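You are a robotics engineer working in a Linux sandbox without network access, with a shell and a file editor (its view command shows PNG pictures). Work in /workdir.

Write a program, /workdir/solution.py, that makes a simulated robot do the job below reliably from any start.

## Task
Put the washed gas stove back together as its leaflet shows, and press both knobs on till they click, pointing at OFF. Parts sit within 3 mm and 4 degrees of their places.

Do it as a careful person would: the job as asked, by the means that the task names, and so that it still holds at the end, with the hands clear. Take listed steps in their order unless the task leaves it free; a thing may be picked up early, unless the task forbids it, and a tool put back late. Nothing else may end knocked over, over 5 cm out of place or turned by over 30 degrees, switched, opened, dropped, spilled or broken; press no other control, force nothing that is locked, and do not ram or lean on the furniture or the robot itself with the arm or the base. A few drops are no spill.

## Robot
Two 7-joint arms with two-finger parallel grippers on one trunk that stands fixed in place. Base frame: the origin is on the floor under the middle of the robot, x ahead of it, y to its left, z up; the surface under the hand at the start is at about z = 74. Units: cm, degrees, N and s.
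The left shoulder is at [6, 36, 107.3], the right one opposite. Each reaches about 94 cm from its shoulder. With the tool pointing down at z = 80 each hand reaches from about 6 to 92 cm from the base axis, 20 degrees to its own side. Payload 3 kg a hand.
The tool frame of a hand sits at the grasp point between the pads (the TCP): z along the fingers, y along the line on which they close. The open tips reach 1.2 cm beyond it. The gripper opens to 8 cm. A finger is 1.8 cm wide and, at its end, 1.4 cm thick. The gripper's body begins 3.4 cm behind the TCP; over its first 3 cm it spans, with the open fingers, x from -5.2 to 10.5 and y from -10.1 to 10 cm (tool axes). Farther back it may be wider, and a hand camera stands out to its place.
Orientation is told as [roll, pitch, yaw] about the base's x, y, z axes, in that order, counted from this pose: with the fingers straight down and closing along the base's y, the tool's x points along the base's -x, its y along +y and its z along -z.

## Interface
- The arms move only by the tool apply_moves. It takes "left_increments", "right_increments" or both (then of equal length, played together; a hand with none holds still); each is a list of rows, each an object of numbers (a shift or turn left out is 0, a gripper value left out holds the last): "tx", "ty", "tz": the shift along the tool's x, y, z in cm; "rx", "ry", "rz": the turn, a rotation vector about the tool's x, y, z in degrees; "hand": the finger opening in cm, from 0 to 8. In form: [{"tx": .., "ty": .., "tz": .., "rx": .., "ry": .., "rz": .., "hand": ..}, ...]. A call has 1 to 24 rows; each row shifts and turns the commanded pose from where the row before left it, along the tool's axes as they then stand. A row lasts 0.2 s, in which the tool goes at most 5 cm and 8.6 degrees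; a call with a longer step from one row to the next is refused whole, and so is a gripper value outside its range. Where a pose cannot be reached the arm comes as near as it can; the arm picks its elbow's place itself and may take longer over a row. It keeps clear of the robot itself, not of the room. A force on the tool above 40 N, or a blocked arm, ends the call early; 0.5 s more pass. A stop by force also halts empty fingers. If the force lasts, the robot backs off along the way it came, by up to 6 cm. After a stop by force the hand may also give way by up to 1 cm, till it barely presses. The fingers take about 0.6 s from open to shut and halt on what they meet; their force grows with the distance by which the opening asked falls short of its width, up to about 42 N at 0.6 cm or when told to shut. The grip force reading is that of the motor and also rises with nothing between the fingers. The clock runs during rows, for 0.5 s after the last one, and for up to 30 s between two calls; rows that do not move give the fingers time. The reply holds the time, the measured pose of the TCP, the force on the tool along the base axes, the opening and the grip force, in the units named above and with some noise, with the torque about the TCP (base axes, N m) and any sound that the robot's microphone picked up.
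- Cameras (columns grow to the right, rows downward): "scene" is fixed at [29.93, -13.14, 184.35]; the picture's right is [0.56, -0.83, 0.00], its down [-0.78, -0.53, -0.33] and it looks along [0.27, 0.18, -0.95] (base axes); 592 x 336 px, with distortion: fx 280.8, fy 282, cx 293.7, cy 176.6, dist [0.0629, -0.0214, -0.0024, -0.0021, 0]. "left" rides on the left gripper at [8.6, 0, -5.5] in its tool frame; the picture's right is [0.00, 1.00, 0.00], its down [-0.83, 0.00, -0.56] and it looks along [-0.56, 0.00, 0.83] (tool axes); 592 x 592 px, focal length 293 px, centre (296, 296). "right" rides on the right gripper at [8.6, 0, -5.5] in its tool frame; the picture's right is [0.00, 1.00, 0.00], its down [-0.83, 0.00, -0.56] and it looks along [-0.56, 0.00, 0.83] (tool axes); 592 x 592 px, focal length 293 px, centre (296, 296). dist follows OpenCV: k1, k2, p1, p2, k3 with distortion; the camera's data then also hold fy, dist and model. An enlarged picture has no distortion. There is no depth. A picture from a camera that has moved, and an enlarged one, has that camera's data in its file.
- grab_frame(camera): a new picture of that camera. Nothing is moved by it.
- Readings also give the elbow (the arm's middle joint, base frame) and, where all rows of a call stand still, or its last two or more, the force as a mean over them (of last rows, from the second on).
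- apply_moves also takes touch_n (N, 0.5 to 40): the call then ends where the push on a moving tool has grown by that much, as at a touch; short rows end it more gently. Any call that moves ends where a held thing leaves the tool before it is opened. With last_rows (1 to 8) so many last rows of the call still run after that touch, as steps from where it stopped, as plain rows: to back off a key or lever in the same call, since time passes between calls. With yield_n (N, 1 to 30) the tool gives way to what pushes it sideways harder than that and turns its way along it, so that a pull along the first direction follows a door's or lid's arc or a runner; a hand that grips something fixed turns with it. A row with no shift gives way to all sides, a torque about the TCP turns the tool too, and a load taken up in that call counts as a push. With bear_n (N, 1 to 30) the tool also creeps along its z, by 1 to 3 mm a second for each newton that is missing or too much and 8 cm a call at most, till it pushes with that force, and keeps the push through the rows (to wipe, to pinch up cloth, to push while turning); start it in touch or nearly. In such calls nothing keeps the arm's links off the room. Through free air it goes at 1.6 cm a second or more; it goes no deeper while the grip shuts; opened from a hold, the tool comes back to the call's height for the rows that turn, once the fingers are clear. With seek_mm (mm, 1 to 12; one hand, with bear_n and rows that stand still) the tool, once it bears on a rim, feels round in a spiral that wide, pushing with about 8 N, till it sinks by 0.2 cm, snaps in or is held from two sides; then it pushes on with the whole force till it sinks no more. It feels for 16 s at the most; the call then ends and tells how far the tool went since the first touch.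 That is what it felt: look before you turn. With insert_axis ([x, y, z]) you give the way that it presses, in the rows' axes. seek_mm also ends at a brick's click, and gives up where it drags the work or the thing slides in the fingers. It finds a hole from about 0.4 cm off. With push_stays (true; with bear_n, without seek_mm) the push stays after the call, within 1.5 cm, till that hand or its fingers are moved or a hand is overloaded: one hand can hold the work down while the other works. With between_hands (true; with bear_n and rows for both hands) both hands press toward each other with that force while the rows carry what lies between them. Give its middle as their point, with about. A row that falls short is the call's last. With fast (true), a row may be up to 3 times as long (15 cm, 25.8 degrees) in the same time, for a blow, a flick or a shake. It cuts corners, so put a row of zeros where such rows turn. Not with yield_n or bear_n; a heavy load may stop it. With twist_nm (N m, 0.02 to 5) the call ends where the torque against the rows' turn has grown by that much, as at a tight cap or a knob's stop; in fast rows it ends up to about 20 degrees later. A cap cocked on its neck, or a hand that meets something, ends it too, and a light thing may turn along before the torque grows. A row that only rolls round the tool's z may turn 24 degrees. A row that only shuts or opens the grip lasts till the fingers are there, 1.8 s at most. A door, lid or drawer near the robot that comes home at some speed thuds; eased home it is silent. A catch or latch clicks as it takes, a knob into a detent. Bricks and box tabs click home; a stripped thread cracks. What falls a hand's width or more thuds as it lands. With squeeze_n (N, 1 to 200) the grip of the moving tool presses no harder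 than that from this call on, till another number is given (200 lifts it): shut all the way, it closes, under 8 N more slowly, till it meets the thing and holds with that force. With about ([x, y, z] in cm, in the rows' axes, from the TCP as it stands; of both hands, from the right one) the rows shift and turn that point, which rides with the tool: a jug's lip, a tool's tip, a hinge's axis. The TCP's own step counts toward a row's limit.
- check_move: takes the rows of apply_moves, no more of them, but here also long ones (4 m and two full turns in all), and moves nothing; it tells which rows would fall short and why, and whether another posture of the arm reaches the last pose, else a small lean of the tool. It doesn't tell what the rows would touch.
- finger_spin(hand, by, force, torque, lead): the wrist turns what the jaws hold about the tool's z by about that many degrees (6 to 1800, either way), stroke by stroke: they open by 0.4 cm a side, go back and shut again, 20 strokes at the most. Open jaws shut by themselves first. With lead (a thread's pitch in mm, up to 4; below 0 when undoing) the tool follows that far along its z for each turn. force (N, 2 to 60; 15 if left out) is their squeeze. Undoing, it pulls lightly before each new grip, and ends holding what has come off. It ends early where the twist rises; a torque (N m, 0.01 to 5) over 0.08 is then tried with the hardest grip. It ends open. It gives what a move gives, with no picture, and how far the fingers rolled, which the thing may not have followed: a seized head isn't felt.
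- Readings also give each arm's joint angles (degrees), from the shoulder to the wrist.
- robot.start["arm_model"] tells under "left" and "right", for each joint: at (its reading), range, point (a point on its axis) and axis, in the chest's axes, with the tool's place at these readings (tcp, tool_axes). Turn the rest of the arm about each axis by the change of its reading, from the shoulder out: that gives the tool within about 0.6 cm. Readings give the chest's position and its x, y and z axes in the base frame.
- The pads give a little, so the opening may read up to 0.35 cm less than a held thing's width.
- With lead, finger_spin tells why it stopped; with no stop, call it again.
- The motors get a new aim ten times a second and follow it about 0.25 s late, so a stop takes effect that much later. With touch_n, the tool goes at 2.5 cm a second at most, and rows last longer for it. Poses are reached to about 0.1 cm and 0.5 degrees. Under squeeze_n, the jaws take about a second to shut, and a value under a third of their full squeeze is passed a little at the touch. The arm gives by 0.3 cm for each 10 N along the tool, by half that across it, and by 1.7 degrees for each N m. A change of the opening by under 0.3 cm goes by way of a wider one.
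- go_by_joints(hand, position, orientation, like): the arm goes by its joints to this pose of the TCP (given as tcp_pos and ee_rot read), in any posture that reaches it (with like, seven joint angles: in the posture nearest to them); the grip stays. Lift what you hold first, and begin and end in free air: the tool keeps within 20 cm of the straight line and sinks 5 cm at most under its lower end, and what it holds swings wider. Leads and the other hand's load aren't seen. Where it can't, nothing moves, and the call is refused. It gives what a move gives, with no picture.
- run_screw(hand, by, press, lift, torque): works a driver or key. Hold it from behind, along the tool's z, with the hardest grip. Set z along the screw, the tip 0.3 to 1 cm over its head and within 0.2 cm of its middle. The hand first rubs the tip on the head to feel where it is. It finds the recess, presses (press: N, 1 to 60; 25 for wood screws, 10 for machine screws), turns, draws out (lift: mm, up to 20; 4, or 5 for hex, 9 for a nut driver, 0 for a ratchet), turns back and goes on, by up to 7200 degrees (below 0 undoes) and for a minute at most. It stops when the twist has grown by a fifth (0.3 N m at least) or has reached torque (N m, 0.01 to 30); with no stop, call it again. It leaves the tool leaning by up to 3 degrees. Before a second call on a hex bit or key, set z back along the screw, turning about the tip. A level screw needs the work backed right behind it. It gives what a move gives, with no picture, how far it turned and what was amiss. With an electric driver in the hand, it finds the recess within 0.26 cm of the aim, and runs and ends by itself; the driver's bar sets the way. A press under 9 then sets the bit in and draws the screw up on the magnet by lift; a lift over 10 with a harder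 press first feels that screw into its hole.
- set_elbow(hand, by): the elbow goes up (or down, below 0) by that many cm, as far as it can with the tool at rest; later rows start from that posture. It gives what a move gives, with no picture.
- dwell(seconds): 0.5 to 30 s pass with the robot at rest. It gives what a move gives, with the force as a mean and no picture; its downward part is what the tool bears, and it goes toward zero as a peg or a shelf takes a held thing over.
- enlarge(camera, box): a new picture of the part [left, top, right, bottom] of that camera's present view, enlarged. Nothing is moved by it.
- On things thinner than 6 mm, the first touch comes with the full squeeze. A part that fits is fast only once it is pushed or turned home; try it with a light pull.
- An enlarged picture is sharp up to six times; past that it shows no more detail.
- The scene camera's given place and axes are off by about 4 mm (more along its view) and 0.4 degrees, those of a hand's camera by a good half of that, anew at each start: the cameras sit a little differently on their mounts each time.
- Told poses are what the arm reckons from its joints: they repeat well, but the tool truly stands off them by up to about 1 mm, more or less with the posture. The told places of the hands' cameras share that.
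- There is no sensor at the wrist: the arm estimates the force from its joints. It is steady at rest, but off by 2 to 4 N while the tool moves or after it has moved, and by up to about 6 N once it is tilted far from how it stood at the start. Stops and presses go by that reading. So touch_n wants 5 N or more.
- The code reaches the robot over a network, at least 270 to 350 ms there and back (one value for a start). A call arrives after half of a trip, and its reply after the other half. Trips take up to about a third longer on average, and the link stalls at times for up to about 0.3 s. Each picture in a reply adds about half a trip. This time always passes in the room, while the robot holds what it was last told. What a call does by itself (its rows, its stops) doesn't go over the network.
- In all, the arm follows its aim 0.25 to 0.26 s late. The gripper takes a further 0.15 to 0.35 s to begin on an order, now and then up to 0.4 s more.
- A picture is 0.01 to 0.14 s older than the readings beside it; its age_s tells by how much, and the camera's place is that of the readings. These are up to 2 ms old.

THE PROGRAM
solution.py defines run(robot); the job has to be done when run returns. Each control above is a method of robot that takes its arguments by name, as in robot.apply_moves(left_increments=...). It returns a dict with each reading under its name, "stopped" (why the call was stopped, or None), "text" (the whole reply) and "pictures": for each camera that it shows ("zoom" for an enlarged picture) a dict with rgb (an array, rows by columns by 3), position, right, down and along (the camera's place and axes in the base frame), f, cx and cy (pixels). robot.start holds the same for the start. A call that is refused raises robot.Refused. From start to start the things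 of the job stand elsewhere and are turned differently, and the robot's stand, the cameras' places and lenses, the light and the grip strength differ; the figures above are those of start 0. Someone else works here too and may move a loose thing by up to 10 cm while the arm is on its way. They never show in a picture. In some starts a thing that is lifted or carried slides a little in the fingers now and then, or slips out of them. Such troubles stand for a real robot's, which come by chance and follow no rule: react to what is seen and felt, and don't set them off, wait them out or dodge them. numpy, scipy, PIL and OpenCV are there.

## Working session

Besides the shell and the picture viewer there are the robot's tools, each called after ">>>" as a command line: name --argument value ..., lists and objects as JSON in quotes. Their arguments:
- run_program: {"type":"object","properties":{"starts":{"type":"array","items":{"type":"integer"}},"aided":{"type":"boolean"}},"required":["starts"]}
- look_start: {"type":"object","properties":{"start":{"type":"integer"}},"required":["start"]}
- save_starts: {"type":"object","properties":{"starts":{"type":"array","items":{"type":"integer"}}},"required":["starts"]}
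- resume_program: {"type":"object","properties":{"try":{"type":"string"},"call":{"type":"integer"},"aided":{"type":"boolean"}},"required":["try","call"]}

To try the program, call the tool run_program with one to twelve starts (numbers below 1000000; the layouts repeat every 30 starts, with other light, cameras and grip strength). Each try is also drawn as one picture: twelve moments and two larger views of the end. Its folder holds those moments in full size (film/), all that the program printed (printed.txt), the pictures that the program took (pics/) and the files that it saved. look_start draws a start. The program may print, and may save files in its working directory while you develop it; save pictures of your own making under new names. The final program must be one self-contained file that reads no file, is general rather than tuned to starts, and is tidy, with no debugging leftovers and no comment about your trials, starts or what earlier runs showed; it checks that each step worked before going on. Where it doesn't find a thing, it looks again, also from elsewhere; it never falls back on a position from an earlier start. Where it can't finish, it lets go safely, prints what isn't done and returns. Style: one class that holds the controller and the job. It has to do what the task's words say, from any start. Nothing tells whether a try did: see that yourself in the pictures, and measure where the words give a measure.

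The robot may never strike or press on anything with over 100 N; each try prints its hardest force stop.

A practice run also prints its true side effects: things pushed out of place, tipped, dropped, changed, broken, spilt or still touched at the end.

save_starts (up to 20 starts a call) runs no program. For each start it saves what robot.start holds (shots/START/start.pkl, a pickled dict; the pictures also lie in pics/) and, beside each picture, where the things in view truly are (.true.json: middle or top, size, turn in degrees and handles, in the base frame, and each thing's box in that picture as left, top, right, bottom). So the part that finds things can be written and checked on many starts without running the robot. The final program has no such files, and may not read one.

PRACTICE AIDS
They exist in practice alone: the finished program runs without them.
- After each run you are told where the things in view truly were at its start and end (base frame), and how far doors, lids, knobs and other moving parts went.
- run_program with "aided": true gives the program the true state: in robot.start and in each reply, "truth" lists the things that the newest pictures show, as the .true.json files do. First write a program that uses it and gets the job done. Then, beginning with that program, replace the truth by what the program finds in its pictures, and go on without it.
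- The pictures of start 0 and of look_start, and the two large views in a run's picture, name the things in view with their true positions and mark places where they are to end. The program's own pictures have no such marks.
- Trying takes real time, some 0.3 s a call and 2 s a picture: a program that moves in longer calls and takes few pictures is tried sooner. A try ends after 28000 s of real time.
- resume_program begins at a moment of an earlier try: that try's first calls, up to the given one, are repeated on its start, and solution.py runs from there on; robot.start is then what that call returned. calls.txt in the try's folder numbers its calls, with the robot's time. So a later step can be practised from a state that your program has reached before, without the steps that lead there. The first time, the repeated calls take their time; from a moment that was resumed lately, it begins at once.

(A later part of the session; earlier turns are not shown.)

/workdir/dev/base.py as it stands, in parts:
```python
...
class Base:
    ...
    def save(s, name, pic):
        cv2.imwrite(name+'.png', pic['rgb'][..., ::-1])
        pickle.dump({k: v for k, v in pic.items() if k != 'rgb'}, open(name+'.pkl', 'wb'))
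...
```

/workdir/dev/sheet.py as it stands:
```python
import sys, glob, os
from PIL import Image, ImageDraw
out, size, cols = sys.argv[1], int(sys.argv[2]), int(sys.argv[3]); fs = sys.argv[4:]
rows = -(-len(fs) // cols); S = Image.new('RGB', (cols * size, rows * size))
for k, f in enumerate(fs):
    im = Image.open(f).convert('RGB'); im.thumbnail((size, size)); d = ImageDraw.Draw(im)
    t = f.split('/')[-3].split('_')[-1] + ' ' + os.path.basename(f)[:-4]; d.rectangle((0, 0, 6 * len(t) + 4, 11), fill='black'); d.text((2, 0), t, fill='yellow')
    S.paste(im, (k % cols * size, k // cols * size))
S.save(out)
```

>>> run_program --starts '[90,91,93,94,96,98]'

```text
start 90: the program ran to its end; ended at 686 s after 261 calls; force stops 0; side effects: none; picture: runs/020_start90/film.png
truly, at the start (base frame, cm): drip ring middle [53.7, 36.3, 75.0], turned -89.0 degrees; burner base middle [76.2, 35.0, 75.1], turned 101.0 degrees; brass flame ring middle [81.3, 48.1, 74.9], turned 97.0 degrees; burner ring cover middle [76.9, -12.5, 74.5], turned 112.0 degrees; brass crown middle [84.2, -26.1, 75.7], turned 73.0 degrees; crown cover middle [73.4, -23.4, 74.7], turned 47.0 degrees; pan support middle [50.3, -22.9, 76.6], turned 84.0 degrees; stove knob middle [37.2, 46.8, 75.1], turned -45.0 degrees; stove knob middle [68.9, 49.1, 75.1], turned -99.0 degrees; gas stove middle [64.6, 11.0, 78.6], turned -90.0 degrees
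truly, at the end (base frame, cm): drip ring middle [65.4, 11.0, 81.2], turned -44.0 degrees; burner base middle [65.3, 11.0, 81.7], turned 85.0 degrees; brass flame ring middle [65.3, 11.0, 83.2], turned 65.0 degrees; burner ring cover middle [65.3, 11.1, 84.1], turned 158.0 degrees; crown cover middle [65.3, 11.0, 84.8], turned 92.0 degrees; pan support middle [65.3, 11.1, 84.1], turned 90.0 degrees; stove knob middle [54.1, 0.4, 82.8], turned -91.0 degrees; stove knob middle [54.1, 21.6, 82.8], turned -90.0 degrees; kulfi mould middle [51.9, -50.8, 75.2], turned 164.0 degrees; green mould lid middle [53.0, -39.5, 74.7], turned -90.0 degrees; kulfi mould middle [60.1, -50.7, 75.2], turned 161.0 degrees; kulfi rack middle [61.0, -68.0, 77.3], turned -90.0 degrees; pink mould lid middle [61.0, -39.5, 74.7], turned -90.0 degrees
The stove is together, and both knobs are on at OFF.

start 91: the program ran to its end; ended at 754 s after 275 calls; force stops 0; side effects: none; picture: runs/020_start91/film.png
truly, at the start (base frame, cm): drip ring middle [56.4, 22.8, 75.0], turned 16.0 degrees; burner base middle [78.8, 17.7, 75.1], turned -86.0 degrees; brass flame ring middle [81.0, 34.6, 74.9], turned -133.0 degrees; burner ring cover middle [88.2, -33.4, 74.5], turned 102.0 degrees; brass crown middle [73.4, -24.1, 75.7], turned 153.0 degrees; crown cover middle [79.1, -43.7, 74.7], turned 126.0 degrees; pan support middle [52.9, -35.3, 76.6], turned -74.0 degrees; stove knob middle [41.0, 21.3, 75.1], turned 14.0 degrees; stove knob middle [37.8, 29.4, 75.1], turned 146.0 degrees; gas stove middle [64.6, -4.0, 78.6], turned -90.0 degrees; green mould lid middle [53.0, -54.5, 74.7], turned -90.0 degrees; pink mould lid middle [61.0, -54.5, 74.7], turned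 -90.0 degrees; yellow mould lid middle [69.0, -54.5, 74.7], turned -90.0 degrees
truly, at the end (base frame, cm): drip ring middle [65.4, -4.0, 81.2], turned 0.0 degrees; burner base middle [65.2, -4.0, 81.7], turned -71.0 degrees; brass flame ring middle [65.2, -4.0, 83.2], turned -132.0 degrees; burner ring cover middle [65.3, -3.9, 84.1], turned 118.0 degrees; crown cover middle [65.4, -4.0, 84.8], turned 156.0 degrees; pan support middle [65.3, -4.1, 84.1], turned -90.0 degrees; stove knob middle [54.1, -14.6, 82.8], turned -89.0 degrees; stove knob middle [54.1, 6.6, 82.8], turned -90.0 degrees; green mould lid middle [53.0, -54.5, 74.7], turned -90.0 degrees; kulfi mould middle [51.9, -65.8, 75.2], turned 164.0 degrees; pink mould lid middle [61.0, -54.5, 74.7], turned -90.0 degrees; kulfi mould middle [60.1, -65.7, 75.2], turned 161.0 degrees
The crown is not in its place yet; taking it anew.
The stove is together, and both knobs are on at OFF.

start 93: the program ran to its end; ended at 792 s after 287 calls; force stops 0; side effects: none; picture: runs/020_start93/film.png
truly, at the start (base frame, cm): drip ring middle [55.7, 25.3, 75.0], turned -87.0 degrees; burner base middle [78.4, 17.9, 75.1], turned 2.0 degrees; brass flame ring middle [76.3, 30.6, 74.9], turned 175.0 degrees; burner ring cover middle [93.3, -27.8, 74.5], turned 112.0 degrees; brass crown middle [69.6, -26.8, 75.7], turned 19.0 degrees; crown cover middle [78.9, -36.6, 74.7], turned -102.0 degrees; pan support middle [47.7, -37.3, 76.6], turned 122.0 degrees; stove knob middle [44.7, 40.6, 75.1], turned -120.0 degrees; stove knob middle [60.9, 39.1, 75.1], turned -122.0 degrees; gas stove middle [64.6, -4.0, 78.6], turned -90.0 degrees
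truly, at the end (base frame, cm): drip ring middle [65.4, -4.0, 81.2], turned -103.0 degrees; burner base middle [65.4, -4.0, 81.7], turned -5.0 degrees; brass flame ring middle [65.4, -4.0, 83.2], turned 147.0 degrees; burner ring cover middle [65.5, -4.0, 84.1], turned 25.0 degrees; brass crown middle [65.3, -4.0, 83.1], turned 34.0 degrees; crown cover middle [65.3, -3.9, 84.8], turned -72.0 degrees; pan support middle [65.4, -4.0, 84.1], turned 90.0 degrees; stove knob middle [54.1, -14.6, 82.8], turned -89.0 degrees; stove knob middle [54.1, 6.6, 82.8], turned -90.0 degrees; green mould lid middle [53.0, -54.5, 74.7], turned -90.0 degrees; kulfi mould middle [51.9, -65.8, 75.2], turned 164.0 degrees; pink mould lid middle [61.0, -54.5, 74.7], turned -90.0 degrees; kulfi mould middle [60.1, -65.7, 75.2], turned 161.0 degrees
The burner base is not in its place yet; taking it anew.
The ring cover is not in its place yet; taking it anew.
The stove is together, and both knobs are on at OFF.

start 94: the program ran to its end; ended at 798 s after 295 calls; force stops 0; side effects: none; picture: runs/020_start94/film.png
truly, at the start (base frame, cm): drip ring middle [54.9, 22.5, 75.0], turned -92.0 degrees; burner base middle [73.1, 17.3, 75.1], turned -8.0 degrees; brass flame ring middle [81.1, 31.9, 74.9], turned 75.0 degrees; burner ring cover middle [86.5, -29.1, 74.5], turned 177.0 degrees; brass crown middle [72.4, -47.9, 75.7], turned 74.0 degrees; crown cover middle [81.2, -55.7, 74.7], turned -122.0 degrees; pan support middle [61.1, -31.3, 76.6], turned 93.0 degrees; stove knob middle [49.5, 36.3, 75.1], turned -120.0 degrees; stove knob middle [56.1, 37.0, 75.1], turned -15.0 degrees; gas stove middle [69.6, -4.0, 78.6], turned -90.0 degrees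; green mould lid middle [58.0, -54.5, 74.7], turned -90.0 degrees; pink mould lid middle [66.0, -54.5, 74.7], turned -90.0 degrees
truly, at the end (base frame, cm): drip ring middle [70.2, -4.0, 81.2], turned -138.0 degrees; burner base middle [70.3, -4.0, 81.7], turned 22.0 degrees; brass flame ring middle [70.3, -3.9, 83.2], turned 74.0 degrees; burner ring cover middle [70.3, -4.0, 84.1], turned 162.0 degrees; brass crown middle [70.2, -4.1, 83.1], turned 103.0 degrees; crown cover middle [70.2, -4.1, 84.8], turned -92.0 degrees; pan support middle [70.3, -3.9, 84.1], turned 90.0 degrees; stove knob middle [59.1, -14.6, 82.8], turned -90.0 degrees; stove knob middle [59.1, 6.6, 82.8], turned -90.0 degrees; green mould lid middle [58.0, -54.5, 74.7], turned -90.0 degrees; kulfi mould middle [56.9, -65.8, 75.2], turned 164.0 degrees; pink mould lid middle [66.0, -54.5, 74.7], turned -90.0 degrees
The part has slipped out of the fingers.
The drip ring is not in its place yet; taking it anew.
The part has slipped out of the fingers.
The burner base is not in its place yet; taking it anew.
The stove is together, and both knobs are on at OFF.

start 96: the program ran to its end; ended at 848 s after 302 calls; force stops 0; side effects: none; picture: runs/020_start96/film.png
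truly, at the start (base frame, cm): drip ring middle [58.1, 33.0, 75.0], turned -90.0 degrees; burner base middle [74.5, 37.1, 75.1], turned -19.0 degrees; brass flame ring middle [93.8, 41.7, 74.9], turned -163.0 degrees; burner ring cover middle [76.6, -15.5, 74.5], turned -88.0 degrees; brass crown middle [85.3, -28.0, 75.7], turned -106.0 degrees; crown cover middle [70.6, -26.7, 74.7], turned 15.0 degrees; pan support middle [53.6, -24.1, 76.6], turned 59.0 degrees; stove knob middle [33.8, 31.7, 75.1], turned 8.0 degrees; stove knob middle [67.7, 46.5, 75.1], turned 94.0 degrees; gas stove middle [64.6, 6.0, 78.6], turned -90.0 degrees; green mould lid middle [53.0, -44.5, 74.7], turned -90.0 degrees; pink mould lid middle [61.0, -44.5, 74.7], turned -90.0 degrees; yellow mould lid middle [69.0, -44.5, 74.7], turned -90.0 degrees
truly, at the end (base frame, cm): drip ring middle [65.4, 6.0, 81.2], turned -62.0 degrees; burner base middle [65.2, 6.0, 81.7], turned -49.0 degrees; brass flame ring middle [65.2, 6.1, 83.2], turned -96.0 degrees; burner ring cover middle [65.2, 6.1, 84.1], turned -103.0 degrees; crown cover middle [65.4, 6.0, 84.8], turned 0.0 degrees; pan support middle [65.3, 6.0, 84.1], turned 90.0 degrees; stove knob middle [54.1, -4.6, 82.8], turned -90.0 degrees; stove knob middle [54.1, 16.6, 82.8], turned -88.0 degrees; kulfi mould middle [51.9, -55.8, 75.2], turned 164.0 degrees; green mould lid middle [53.0, -44.5, 74.7], turned -90.0 degrees; kulfi mould middle [60.1, -55.7, 75.2], turned 161.0 degrees; pink mould lid middle [61.0, -44.5, 74.7], turned -90.0 degrees
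The burner base is not in its place yet; taking it anew.
The part has slipped out of the fingers.
The flame ring is not in its place yet; taking it anew.
The stove is together, and both knobs are on at OFF.

start 98: the program ran to its end; ended at 754 s after 279 calls; force stops 0; side effects: none; picture: runs/020_start98/film.png
truly, at the start (base frame, cm): drip ring middle [64.7, 28.4, 75.0], turned -20.0 degrees; burner base middle [84.4, 23.8, 75.1], turned 38.0 degrees; brass flame ring middle [87.5, 44.0, 74.9], turned -15.0 degrees; burner ring cover middle [79.4, -26.3, 74.5], turned -114.0 degrees; brass crown middle [80.7, -41.5, 75.7], turned 91.0 degrees; crown cover middle [88.2, -37.5, 74.7], turned -30.0 degrees; pan support middle [54.9, -28.6, 76.6], turned 163.0 degrees; stove knob middle [60.5, 44.7, 75.1], turned 172.0 degrees; stove knob middle [73.6, 44.2, 75.1], turned -152.0 degrees; gas stove middle [74.6, 1.0, 78.6], turned -90.0 degrees; green mould lid middle [63.0, -49.5, 74.7], turned -90.0 degrees; pink mould lid middle [71.0, -49.5, 74.7], turned -90.0 degrees
truly, at the end (base frame, cm): drip ring middle [75.2, 0.9, 81.2], turned -34.0 degrees; burner base middle [75.3, 1.0, 81.7], turned 55.0 degrees; brass flame ring middle [75.4, 1.0, 83.2], turned -134.0 degrees; burner ring cover middle [75.5, 1.0, 84.1], turned -99.0 degrees; crown cover middle [75.2, 1.0, 84.8], turned 0.0 degrees; pan support middle [75.3, 1.0, 84.1], turned -180.0 degrees; stove knob middle [64.1, 11.6, 82.8], turned -90.0 degrees; stove knob middle [64.1, -9.6, 82.8], turned -89.0 degrees; kulfi mould middle [61.9, -60.8, 75.2], turned 164.0 degrees; green mould lid middle [63.0, -49.5, 74.7], turned -90.0 degrees
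The part has slipped out of the fingers.
The knob is not in its place yet; taking it anew.
The stove is together, and both knobs are on at OFF.
```

```bash
cd /workdir && python3 dev/sheet.py pics/s2.png 160 9 $(ls runs/020_start93/pics/*.png | awk -F/ '{n=substr($NF,1,3)+0; if(n>80 && n<200) print}')
```

```text
(no output)
```

View /workdir/pics/s2.png

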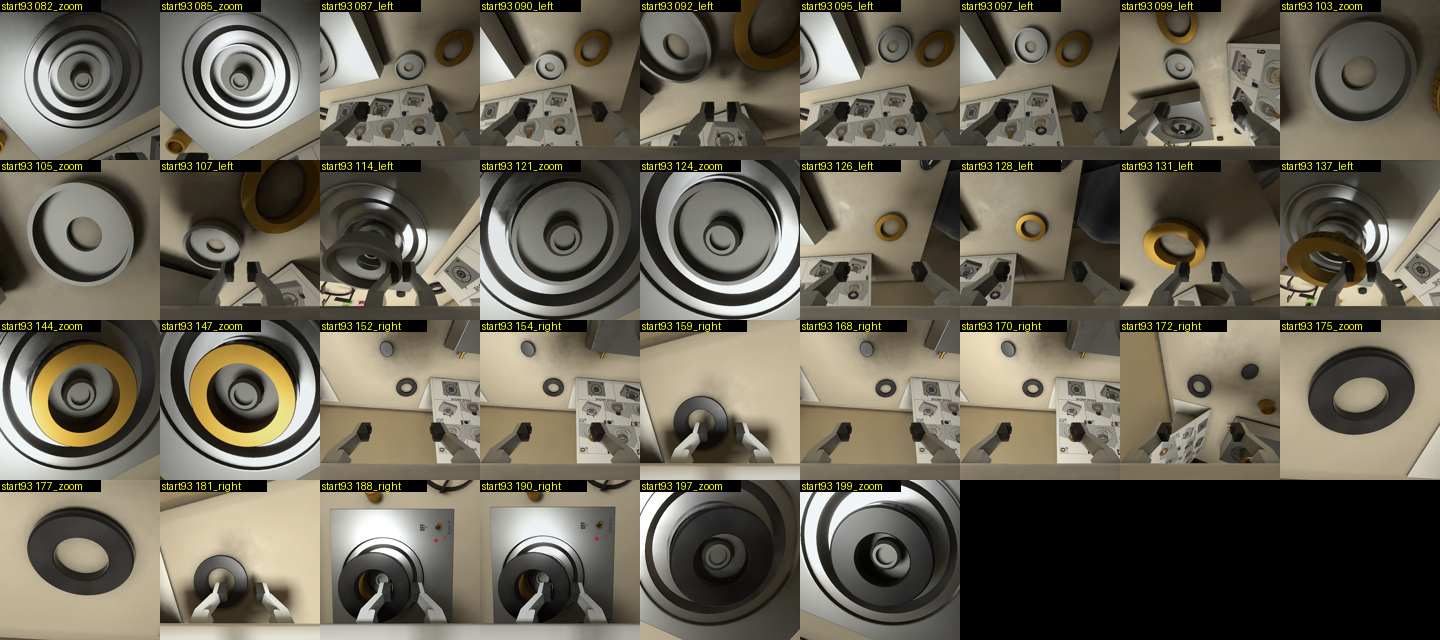

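```bash
cd /workdir && grep -n "" runs/020_start93/calls.txt | sed -n '124,165p' | cut -d: -f2 | tr '\n' ';'; echo; grep -h "TAKE.*None" runs/01[3-8]*/log.txt | cut -c1-100; echo; for d in runs/01[3-8]_start*; do grep -B4 "TAKE.*None" $d/log.txt | grep -e " ! " | cut -c1-260; done
```

```text
124 341.6 s apply_moves;125 341.9 s grab_frame;126 344.4 s apply_moves;127 347.2 s apply_moves;128 348.8 s apply_moves;129 350.9 s apply_moves;130 354.4 s apply_moves;131 358.2 s apply_moves;132 362.9 s apply_moves;133 363.4 s grab_frame;134 365.6 s apply_moves;135 365.9 s grab_frame;136 373.0 s apply_moves;137 373.3 s grab_frame;138 389.7 s apply_moves;139 390.1 s enlarge;140 392.5 s apply_moves;141 392.9 s enlarge;142 400.8 s apply_moves;143 405.6 s apply_moves;144 407.9 s apply_moves;145 408.2 s grab_frame;146 410.6 s apply_moves;147 413.3 s apply_moves;148 414.9 s apply_moves;149 417.0 s apply_moves;150 422.1 s apply_moves;151 422.4 s grab_frame;152 424.9 s apply_moves;153 425.2 s grab_frame;154 427.7 s apply_moves;155 431.3 s apply_moves;156 433.0 s apply_moves;157 435.0 s apply_moves;158 439.5 s apply_moves;159 439.9 s enlarge;160 442.3 s apply_moves;161 442.6 s enlarge;162 450.0 s apply_moves;163 450.3 s grab_frame;164 452.6 s apply_moves;165 452.9 s grab_frame;
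[139 372s] TAKE right crown => None  cpu 0
[183 512s] TAKE right pan support => None  cpu 0
[90 237s] TAKE left flame ring => None  cpu 0
[89 235s] TAKE left flame ring => None  cpu 0
[70 192s] TAKE left burner base => None  cpu 0
[80 225s] TAKE left burner base => None  cpu 0
[50 137s] TAKE left drip ring => None  cpu 0
[93 249s] TAKE left flame ring => None  cpu 0
```

```bash
cd /workdir && md5sum solution.py && tail -n 5 solution.py
```

```text
ccd6639ae8cb5d1a0ad4e3a8e9fe5287  solution.py
            print("The stove is together, and both knobs are on at OFF.")


def run(robot):
    StoveJob(robot).run()
```

>>> run_program --starts '[20,21,22,23,24]'

```text
start 20: the program ran to its end; ended at 799 s after 285 calls; force stops 0; side effects: none; picture: runs/021_start20/film.png
truly, at the start (base frame, cm): drip ring middle [55.9, 32.4, 75.0], turned -87.0 degrees; burner base middle [74.9, 28.5, 75.1], turned 159.0 degrees; brass flame ring middle [84.9, 42.4, 74.9], turned -27.0 degrees; burner ring cover middle [70.6, -16.4, 74.5], turned -93.0 degrees; brass crown middle [70.1, -33.1, 75.7], turned -159.0 degrees; crown cover middle [79.1, -33.7, 74.7], turned -49.0 degrees; pan support middle [49.8, -24.4, 76.6], turned 113.0 degrees; stove knob middle [53.8, 47.0, 75.1], turned 9.0 degrees; stove knob middle [61.9, 45.2, 75.1], turned 170.0 degrees; gas stove middle [64.6, 6.0, 78.6], turned -90.0 degrees
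truly, at the end (base frame, cm): drip ring middle [65.4, 6.1, 81.2], turned -118.0 degrees; burner base middle [65.3, 6.1, 81.7], turned 144.0 degrees; brass flame ring middle [65.3, 6.0, 83.2], turned -26.0 degrees; burner ring cover middle [65.3, 6.0, 84.1], turned -78.0 degrees; crown cover middle [65.3, 6.1, 84.8], turned 11.0 degrees; pan support middle [65.3, 6.0, 84.1], turned 90.0 degrees; stove knob middle [54.1, 16.6, 82.8], turned -90.0 degrees; stove knob middle [54.1, -4.6, 82.8], turned -90.0 degrees; kulfi mould middle [51.9, -55.8, 75.2], turned 164.0 degrees; green mould lid middle [53.0, -44.5, 74.7], turned -90.0 degrees; kulfi mould middle [60.1, -55.7, 75.2], turned 161.0 degrees; pink mould lid middle [61.0, -44.5, 74.7], turned -90.0 degrees
The burner base is not in its place yet; taking it anew.
The stove is together, and both knobs are on at OFF.

start 21: the program ran to its end; ended at 847 s after 285 calls; force stops 0; side effects: none; picture: runs/021_start21/film.png
truly, at the start (base frame, cm): drip ring middle [51.7, 21.9, 75.0], turned -83.0 degrees; burner base middle [37.8, 1.5, 75.1], turned -113.0 degrees; brass flame ring middle [75.2, 28.2, 74.9], turned -107.0 degrees; burner ring cover middle [94.0, -36.5, 74.5], turned 34.0 degrees; brass crown middle [69.5, -24.9, 75.7], turned 87.0 degrees; crown cover middle [72.4, -37.9, 74.7], turned 66.0 degrees; pan support middle [49.0, -35.0, 76.6], turned 57.0 degrees; stove knob middle [29.2, 27.5, 75.1], turned 29.0 degrees; stove knob middle [61.4, 37.4, 75.1], turned -16.0 degrees; gas stove middle [64.6, -4.0, 78.6], turned -90.0 degrees
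truly, at the end (base frame, cm): drip ring middle [65.4, -4.0, 81.2], turned -113.0 degrees; burner base middle [65.3, -4.0, 81.7], turned -142.0 degrees; brass flame ring middle [65.4, -4.0, 83.2], turned -138.0 degrees; burner ring cover middle [65.3, -3.9, 84.1], turned -30.0 degrees; crown cover middle [65.2, -4.0, 84.8], turned 96.0 degrees; pan support middle [65.3, -3.9, 84.1], turned 90.0 degrees; stove knob middle [54.1, -14.6, 82.8], turned -90.0 degrees; stove knob middle [54.1, 6.6, 82.8], turned -90.0 degrees; green mould lid middle [53.0, -54.5, 74.7], turned -90.0 degrees; kulfi mould middle [51.9, -65.8, 75.2], turned 164.0 degrees; pink mould lid middle [61.0, -54.5, 74.7], turned -90.0 degrees; kulfi mould middle [60.1, -65.7, 75.2], turned 161.0 degrees
The stove is together, and both knobs are on at OFF.

start 22: the program ran to its end; ended at 752 s after 273 calls; force stops 0; side effects: none; picture: runs/021_start22/film.png
truly, at the start (base frame, cm): drip ring middle [53.9, 23.0, 75.0], turned -95.0 degrees; burner base middle [75.9, 18.0, 75.1], turned 175.0 degrees; brass flame ring middle [80.3, 31.9, 74.9], turned -15.0 degrees; burner ring cover middle [72.6, -27.1, 74.5], turned -78.0 degrees; brass crown middle [82.3, -33.1, 75.7], turned -170.0 degrees; crown cover middle [76.9, -45.1, 74.7], turned -110.0 degrees; pan support middle [46.3, -35.4, 76.6], turned 18.0 degrees; stove knob middle [56.6, 37.0, 75.1], turned 45.0 degrees; stove knob middle [69.3, 34.6, 75.1], turned 145.0 degrees; gas stove middle [64.6, -4.0, 78.6], turned -90.0 degrees; pink mould lid middle [61.0, -54.5, 74.7], turned -90.0 degrees; green mould lid middle [53.0, -54.5, 74.7], turned -90.0 degrees; yellow mould lid middle [69.0, -54.5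, 74.7], turned -90.0 degrees
truly, at the end (base frame, cm): drip ring middle [65.4, -4.0, 81.2], turned -140.0 degrees; burner base middle [65.3, -4.1, 81.7], turned 159.0 degrees; brass flame ring middle [65.3, -4.0, 83.2], turned -44.0 degrees; burner ring cover middle [65.3, -3.9, 84.1], turned -78.0 degrees; brass crown middle [65.3, -3.9, 83.1], turned -140.0 degrees; crown cover middle [65.3, -4.0, 84.8], turned -79.0 degrees; pan support middle [65.4, -3.9, 84.1], turned 0.0 degrees; stove knob middle [54.1, 6.6, 82.8], turned -90.0 degrees; stove knob middle [54.1, -14.6, 82.8], turned -90.0 degrees; green mould lid middle [53.0, -54.5, 74.7], turned -90.0 degrees; kulfi mould middle [51.9, -65.8, 75.2], turned 164.0 degrees; pink mould lid middle [61.0, -54.5, 74.7], turned -90.0 degrees; kulfi mould middle [60.1, -65.7, 75.2], turned 161.0 degrees
The part has slipped out of the fingers.
The drip ring is not in its place yet; taking it anew.
The stove is together, and both knobs are on at OFF.

start 23: the program ran to its end; ended at 1088 s after 369 calls; force stops 0; side effects: none; picture: runs/021_start23/film.png
truly, at the start (base frame, cm): drip ring middle [53.4, 23.8, 75.0], turned -89.0 degrees; burner base middle [77.7, 20.5, 75.1], turned 122.0 degrees; brass flame ring middle [93.5, 29.4, 74.9], turned 55.0 degrees; burner ring cover middle [69.0, -31.3, 74.5], turned 153.0 degrees; brass crown middle [82.4, -43.1, 75.7], turned -144.0 degrees; crown cover middle [62.5, -46.7, 74.7], turned -7.0 degrees; pan support middle [46.7, -37.1, 76.6], turned 16.0 degrees; stove knob middle [39.1, 37.9, 75.1], turned 82.0 degrees; stove knob middle [77.1, 36.6, 75.1], turned 81.0 degrees; gas stove middle [64.6, -4.0, 78.6], turned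 -90.0 degrees; green mould lid middle [53.0, -54.5, 74.7], turned -90.0 degrees
truly, at the end (base frame, cm): drip ring middle [65.4, -4.0, 81.2], turned -107.0 degrees; burner base middle [65.2, -4.0, 81.7], turned 124.0 degrees; brass flame ring middle [65.3, -4.0, 83.2], turned 133.0 degrees; burner ring cover middle [65.3, -4.0, 84.1], turned -175.0 degrees; brass crown middle [65.4, -4.0, 83.1], turned -114.0 degrees; crown cover middle [65.4, -3.9, 84.8], turned 52.0 degrees; pan support middle [65.4, -3.9, 84.1], turned 0.0 degrees; stove knob middle [54.1, -14.6, 82.8], turned -90.0 degrees; stove knob middle [54.1, 6.6, 82.8], turned -89.0 degrees; green mould lid middle [53.0, -54.5, 74.7], turned -90.0 degrees; kulfi mould middle [51.9, -65.8, 75.2], turned 164.0 degrees; pink mould lid middle [61.0, -54.5, 74.7], turned -90.0 degrees; kulfi mould middle [60.1, -65.7, 75.2], turned 161.0 degrees
The part has slipped out of the fingers.
The drip ring is not in its place yet; taking it anew.
The burner base is not in its place yet; taking it anew.
The part has slipped out of the fingers.
The knob is not in its place yet; taking it anew.
The knob is not in its place yet; taking it anew.
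The knob is not in its place yet; taking it anew.
The stove is together, and both knobs are on at OFF.

start 24: the program ran to its end; ended at 782 s after 287 calls; force stops 0; side effects: none; picture: runs/021_start24/film.png
truly, at the start (base frame, cm): drip ring middle [63.7, 30.8, 75.0], turned 3.0 degrees; burner base middle [84.2, 24.7, 75.1], turned 167.0 degrees; brass flame ring middle [85.0, 37.9, 74.9], turned 119.0 degrees; burner ring cover middle [77.7, -26.5, 74.5], turned -102.0 degrees; brass crown middle [82.0, -38.4, 75.7], turned 119.0 degrees; crown cover middle [74.0, -36.5, 74.7], turned 110.0 degrees; pan support middle [56.3, -27.3, 76.6], turned 165.0 degrees; stove knob middle [50.2, 31.6, 75.1], turned -159.0 degrees; stove knob middle [62.0, 44.4, 75.1], turned 128.0 degrees; gas stove middle [69.6, 1.0, 78.6], turned -90.0 degrees; green mould lid middle [58.0, -49.5, 74.7], turned -90.0 degrees; pink mould lid middle [66.0, -49.5, 74.7], turned -90.0 degrees; yellow mould lid middle [74.0, -49.5, 74.7], turned -90.0 degrees
truly, at the end (base frame, cm): drip ring middle [70.2, 0.9, 81.2], turned -13.0 degrees; burner base middle [70.2, 0.9, 81.7], turned 166.0 degrees; brass flame ring middle [70.3, 0.9, 83.2], turned 105.0 degrees; burner ring cover middle [70.3, 1.0, 84.1], turned -72.0 degrees; brass crown middle [70.3, 1.0, 83.1], turned 179.0 degrees; crown cover middle [70.4, 1.1, 84.8], turned 139.0 degrees; pan support middle [70.2, 1.1, 84.1], turned -180.0 degrees; stove knob middle [59.1, -9.6, 82.8], turned -90.0 degrees; stove knob middle [59.1, 11.6, 82.8], turned -90.0 degrees; kulfi mould middle [56.9, -60.8, 75.2], turned 164.0 degrees; green mould lid middle [58.0, -49.5, 74.7], turned -90.0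 degrees; kulfi mould middle [65.1, -60.7, 75.2], turned 161.0 degrees
The part has slipped out of the fingers.
The ring cover is not in its place yet; taking it anew.
The part has slipped out of the fingers.
The knob is not in its place yet; taking it anew.
The stove is together, and both knobs are on at OFF.
```

>>> run_program --starts '[25,26,27,28,29]'

```text
start 25: the program ran to its end; ended at 772 s after 269 calls; force stops 0; side effects: none; picture: runs/022_start25/film.png
truly, at the start (base frame, cm): drip ring middle [56.9, 22.7, 75.0], turned -93.0 degrees; burner base middle [75.5, 22.7, 75.1], turned -106.0 degrees; brass flame ring middle [91.6, 34.5, 74.9], turned -145.0 degrees; burner ring cover middle [80.2, -33.1, 74.5], turned -129.0 degrees; brass crown middle [68.8, -34.7, 75.7], turned 10.0 degrees; crown cover middle [76.9, -49.2, 74.7], turned -51.0 degrees; pan support middle [49.8, -33.3, 76.6], turned -122.0 degrees; stove knob middle [36.3, 28.6, 75.1], turned 28.0 degrees; stove knob middle [56.5, 37.8, 75.1], turned 174.0 degrees; gas stove middle [64.6, -4.0, 78.6], turned -90.0 degrees
truly, at the end (base frame, cm): drip ring middle [65.4, -4.0, 81.2], turned -107.0 degrees; burner base middle [65.3, -3.9, 81.7], turned -124.0 degrees; brass flame ring middle [65.3, -4.0, 83.2], turned -176.0 degrees; burner ring cover middle [65.2, -3.9, 84.1], turned -100.0 degrees; brass crown middle [65.3, -3.9, 83.1], turned 40.0 degrees; crown cover middle [65.3, -3.9, 84.8], turned -6.0 degrees; pan support middle [65.4, -3.8, 84.1], turned -90.0 degrees; stove knob middle [54.1, 6.6, 82.8], turned -90.0 degrees; stove knob middle [54.1, -14.6, 82.8], turned -89.0 degrees; green mould lid middle [53.0, -54.5, 74.7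], turned -90.0 degrees; kulfi mould middle [51.9, -65.8, 75.2], turned 164.0 degrees; pink mould lid middle [61.0, -54.5, 74.7], turned -90.0 degrees; kulfi mould middle [60.1, -65.7, 75.2], turned 161.0 degrees
The stove is together, and both knobs are on at OFF.

start 26: the program ran to its end; ended at 729 s after 261 calls; force stops 0; side effects: none; picture: runs/022_start26/film.png
truly, at the start (base frame, cm): drip ring middle [58.5, 25.2, 75.0], turned -85.0 degrees; burner base middle [73.8, 16.9, 75.1], turned -90.0 degrees; brass flame ring middle [79.8, 32.7, 74.9], turned -91.0 degrees; burner ring cover middle [69.4, -30.2, 74.5], turned -14.0 degrees; brass crown middle [89.5, -30.0, 75.7], turned -12.0 degrees; crown cover middle [86.0, -43.2, 74.7], turned -23.0 degrees; pan support middle [47.9, -35.9, 76.6], turned -9.0 degrees; stove knob middle [41.6, 22.8, 75.1], turned -172.0 degrees; stove knob middle [40.0, 33.3, 75.1], turned -158.0 degrees; gas stove middle [64.6, -4.0, 78.6], turned -90.0 degrees; stove leaflet middle [92.4, 2.0, 87.3], turned -94.0 degrees; pink mould lid middle [61.0, -54.5, 74.7], turned -90.0 degrees
truly, at the end (base frame, cm): drip ring middle [65.3, -4.0, 81.2], turned -102.0 degrees; burner base middle [65.2, -4.0, 81.7], turned -43.0 degrees; brass flame ring middle [65.3, -4.1, 83.2], turned -108.0 degrees; burner ring cover middle [65.3, -4.0, 84.1], turned 15.0 degrees; brass crown middle [65.4, -4.0, 83.1], turned 18.0 degrees; crown cover middle [65.3, -4.0, 84.8], turned 37.0 degrees; pan support middle [65.3, -3.9, 84.1], turned -90.0 degrees; stove knob middle [54.1, -14.6, 82.8], turned -90.0 degrees; stove knob middle [54.1, 6.6, 82.8], turned -90.0 degrees; green mould lid middle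 [53.0, -54.5, 74.7], turned -90.0 degrees; kulfi mould middle [51.9, -65.8, 75.2], turned 164.0 degrees; pink mould lid middle [61.0, -54.5, 74.7], turned -90.0 degrees; kulfi mould middle [60.1, -65.7, 75.2], turned 161.0 degrees
The stove is together, and both knobs are on at OFF.

start 27: the program ran to its end; ended at 786 s after 266 calls; force stops 0; side effects: none; picture: runs/022_start27/film.png
truly, at the start (base frame, cm): drip ring middle [38.4, 20.3, 75.0], turned 174.0 degrees; burner base middle [70.0, 20.5, 75.1], turned -156.0 degrees; brass flame ring middle [85.4, 32.5, 74.9], turned -77.0 degrees; burner ring cover middle [77.1, -32.4, 74.5], turned -120.0 degrees; brass crown middle [82.0, -45.9, 75.7], turned -114.0 degrees; crown cover middle [63.3, -47.7, 74.7], turned 119.0 degrees; pan support middle [50.9, -33.6, 76.6], turned -91.0 degrees; stove knob middle [41.3, 37.3, 75.1], turned 179.0 degrees; stove knob middle [59.1, 23.1, 75.1], turned 12.0 degrees; gas stove middle [64.6, -4.0, 78.6], turned -90.0 degrees
truly, at the end (base frame, cm): drip ring middle [65.2, -4.0, 81.2], turned 85.0 degrees; burner base middle [65.3, -4.1, 81.7], turned -170.0 degrees; brass flame ring middle [65.3, -4.0, 83.2], turned -76.0 degrees; burner ring cover middle [65.4, -4.0, 84.1], turned -89.0 degrees; crown cover middle [65.3, -3.9, 84.8], turned -167.0 degrees; pan support middle [65.4, -4.0, 84.1], turned 180.0 degrees; stove knob middle [54.1, 6.6, 82.8], turned -90.0 degrees; stove knob middle [54.1, -14.6, 82.8], turned -90.0 degrees; green mould lid middle [53.0, -54.5, 74.7], turned -90.0 degrees; kulfi mould middle [51.9, -65.8, 75.2], turned 164.0 degrees; pink mould lid middle [61.0, -54.5, 74.7], turned -90.0 degrees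; kulfi mould middle [60.1, -65.7, 75.2], turned 161.0 degrees
The stove is together, and both knobs are on at OFF.

start 28: the program ran to its end; ended at 791 s after 286 calls; force stops 0; side effects: none; picture: runs/022_start28/film.png
truly, at the start (base frame, cm): drip ring middle [67.7, 28.3, 75.0], turned -90.0 degrees; burner base middle [84.8, 25.0, 75.1], turned -146.0 degrees; brass flame ring middle [84.2, 39.0, 74.9], turned 1.0 degrees; burner ring cover middle [74.5, -22.4, 74.5], turned -106.0 degrees; brass crown middle [89.3, -33.0, 75.7], turned -35.0 degrees; crown cover middle [73.6, -41.1, 74.7], turned -162.0 degrees; pan support middle [53.3, -28.6, 76.6], turned 16.0 degrees; stove knob middle [48.7, 35.3, 75.1], turned -64.0 degrees; stove knob middle [73.3, 41.2, 75.1], turned -19.0 degrees; gas stove middle [74.6, 1.0, 78.6], turned -90.0 degrees; green mould lid middle [63.0, -49.5, 74.7], turned -90.0 degrees; pink mould lid middle [71.0, -49.5, 74.7], turned -90.0 degrees; yellow mould lid middle [79.0, -49.5, 74.7], turned -90.0 degrees
truly, at the end (base frame, cm): drip ring middle [75.4, 1.1, 81.2], turned -94.0 degrees; burner base middle [75.4, 0.9, 81.7], turned -146.0 degrees; brass flame ring middle [75.4, 0.9, 83.2], turned -53.0 degrees; burner ring cover middle [75.4, 1.0, 84.1], turned -137.0 degrees; brass crown middle [75.3, 1.1, 83.1], turned 25.0 degrees; crown cover middle [75.3, 1.0, 84.8], turned -131.0 degrees; pan support middle [75.3, 1.0, 84.1], turned 0.0 degrees; stove knob middle [64.1, 11.6, 82.8], turned -90.0 degrees; stove knob middle [64.1, -9.6, 82.8], turned -90.0 degrees; kulfi mould middle [61.9, -60.8, 75.2], turned 164.0 degrees; green mould lid middle [63.0, -49.5, 74.7],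 turned -90.0 degrees
The part has slipped out of the fingers.
The flame ring is not in its place yet; taking it anew.
The part has slipped out of the fingers.
The ring cover is not in its place yet; taking it anew.
The stove is together, and both knobs are on at OFF.

start 29: the program ran to its end; ended at 709 s after 258 calls; force stops 0; side effects: none; picture: runs/022_start29/film.png
truly, at the start (base frame, cm): drip ring middle [56.4, 32.3, 75.0], turned 176.0 degrees; burner base middle [72.7, 27.1, 75.1], turned -170.0 degrees; brass flame ring middle [81.6, 40.9, 74.9], turned 24.0 degrees; burner ring cover middle [78.0, -30.8, 74.5], turned -99.0 degrees; brass crown middle [57.1, -13.0, 75.7], turned -108.0 degrees; crown cover middle [67.8, -15.7, 74.7], turned 170.0 degrees; pan support middle [51.5, -27.0, 76.6], turned -90.0 degrees; stove knob middle [50.9, 48.4, 75.1], turned 29.0 degrees; stove knob middle [58.4, 45.5, 75.1], turned -10.0 degrees; gas stove middle [64.6, 6.0, 78.6], turned -90.0 degrees
truly, at the end (base frame, cm): drip ring middle [65.4, 6.0, 81.2], turned 145.0 degrees; burner base middle [65.3, 6.0, 81.7], turned 175.0 degrees; brass flame ring middle [65.3, 6.0, 83.2], turned -6.0 degrees; burner ring cover middle [65.2, 6.1, 84.1], turned -40.0 degrees; brass crown middle [65.3, 6.0, 83.1], turned -123.0 degrees; crown cover middle [65.2, 6.0, 84.8], turned 155.0 degrees; pan support middle [65.3, 6.0, 84.1], turned -90.0 degrees; stove knob middle [54.1, 16.6, 82.8], turned -91.0 degrees; stove knob middle [54.1, -4.6, 82.8], turned -90.0 degrees; kulfi mould middle [51.9, -55.8, 75.2], turned 164.0 degrees; green mould lid middle [53.0, -44.5, 74.7], turned -90.0 degrees; kulfi mould middle [60.1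, -55.7, 75.2], turned 161.0 degrees; pink mould lid middle [61.0, -44.5, 74.7], turned -90.0 degrees
The ring cover is not in its place yet; taking it anew.
The stove is together, and both knobs are on at OFF.
```

```bash
cd /workdir && for s in 20 21 27; do python3 dev/sheet.py pics/c$s.png 128 10 $(ls runs/02[12]_start$s/pics/*zoom.png | tail -n 20 | awk 'NR>0'); done; python3 - <<'E'
from PIL import Image
ims=[Image.open(f'/workdir/pics/c{s}.png') for s in (20,21,27)]
S=Image.new('RGB',(1280,sum(i.height for i in ims))); y=0
for i in ims: S.paste(i,(0,y)); y+=i.height
S.save('/workdir/pics/s1.png')
E
f() { ls runs/$1/pics/*.png | awk -F/ -v a=$2 -v b=$3 '{n=substr($NF,1,3)+0; if(n>=a && n<=b) print}'; }
python3 dev/sheet.py pics/s2.png 128 11 $(f 021_start20 85 118) $(f 021_start23 115 150) $(f 022_start29 128 165)
python3 dev/sheet.py pics/s3.png 128 11 $(f 021_start23 300 500)
```

```text
(no output)
```

View /workdir/pics/s1.png

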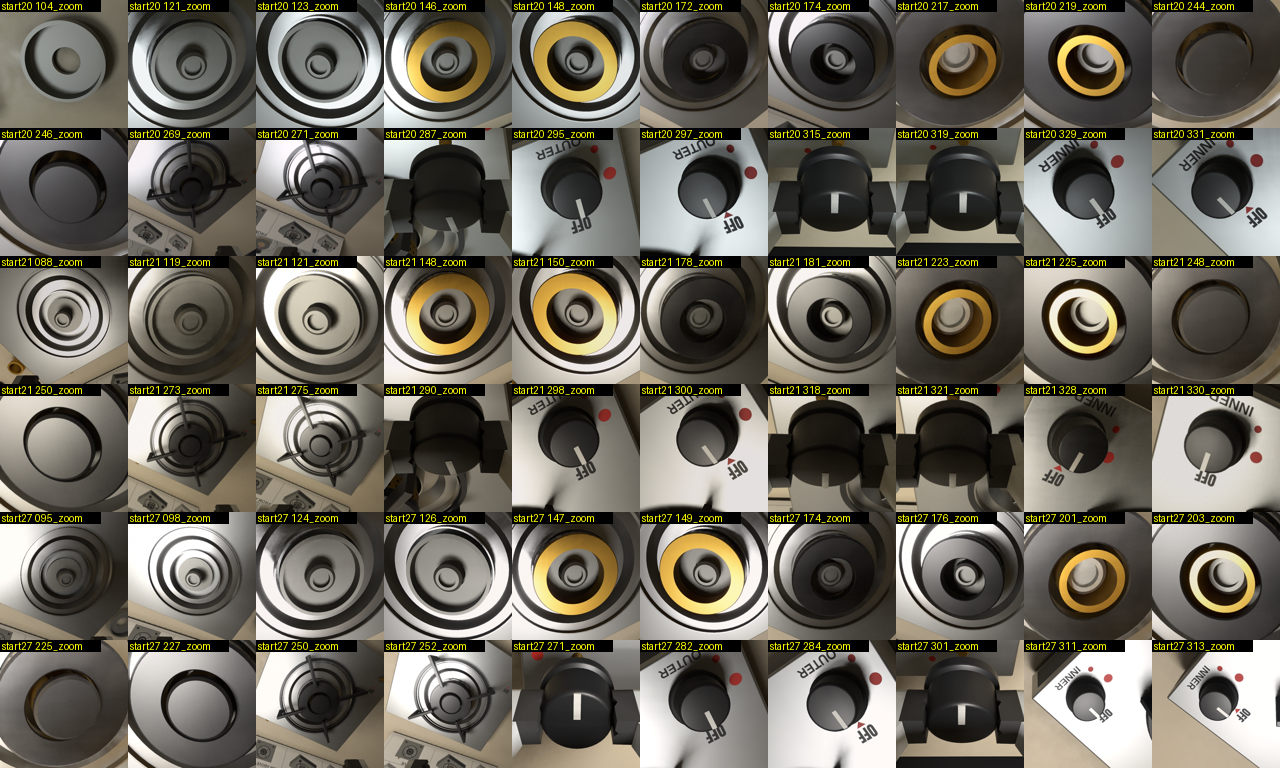

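View /workdir/pics/s2.png

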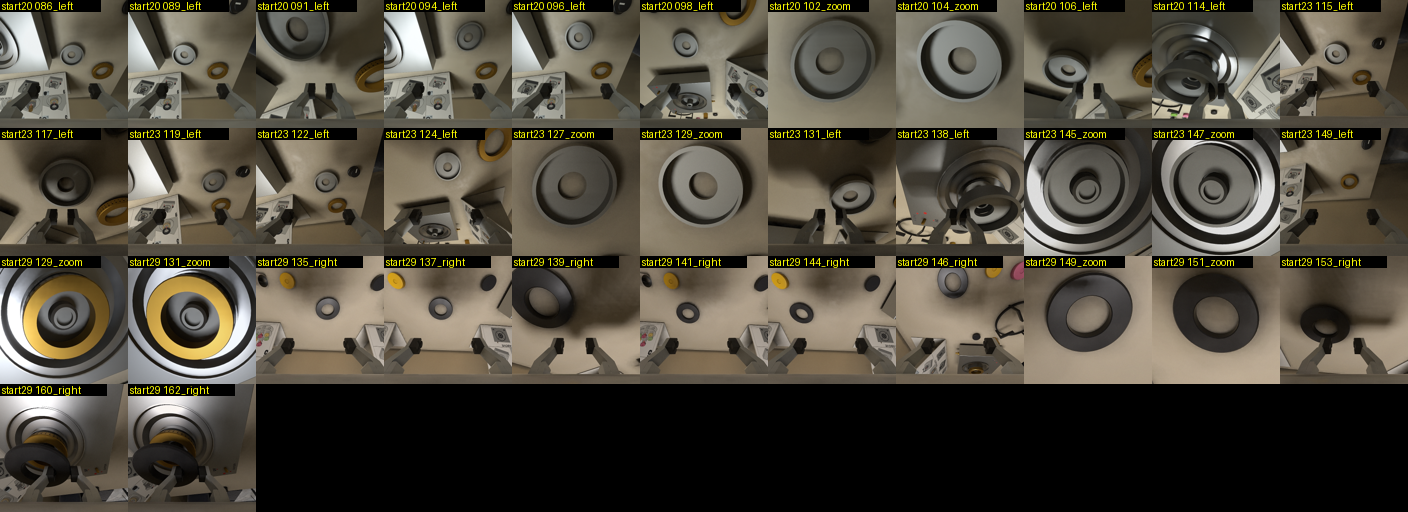

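View /workdir/pics/s3.png

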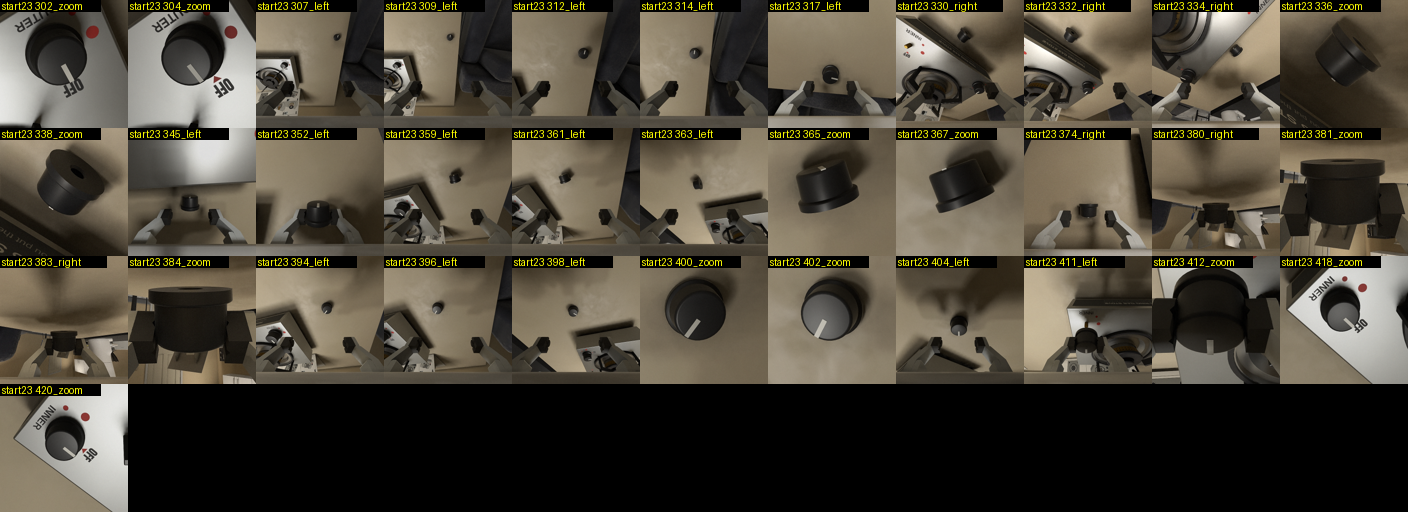

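```bash
cd /workdir && md5sum solution.py runs/02[12]_start*/solution.py | cut -c1-32 | sort | uniq -c; grep -c "slipped" runs/02[12]_start*/printed.txt; grep -n -i -E "pickle|open\(|truth|debug|development" solution.py; wc -l solution.py
```

```text
     11 ccd6639ae8cb5d1a0ad4e3a8e9fe5287
runs/021_start20/printed.txt:0
runs/021_start21/printed.txt:0
runs/021_start22/printed.txt:1
runs/021_start23/printed.txt:2
runs/021_start24/printed.txt:2
runs/022_start25/printed.txt:0
runs/022_start26/printed.txt:0
runs/022_start27/printed.txt:0
runs/022_start28/printed.txt:2
runs/022_start29/printed.txt:0
1487 solution.py
```

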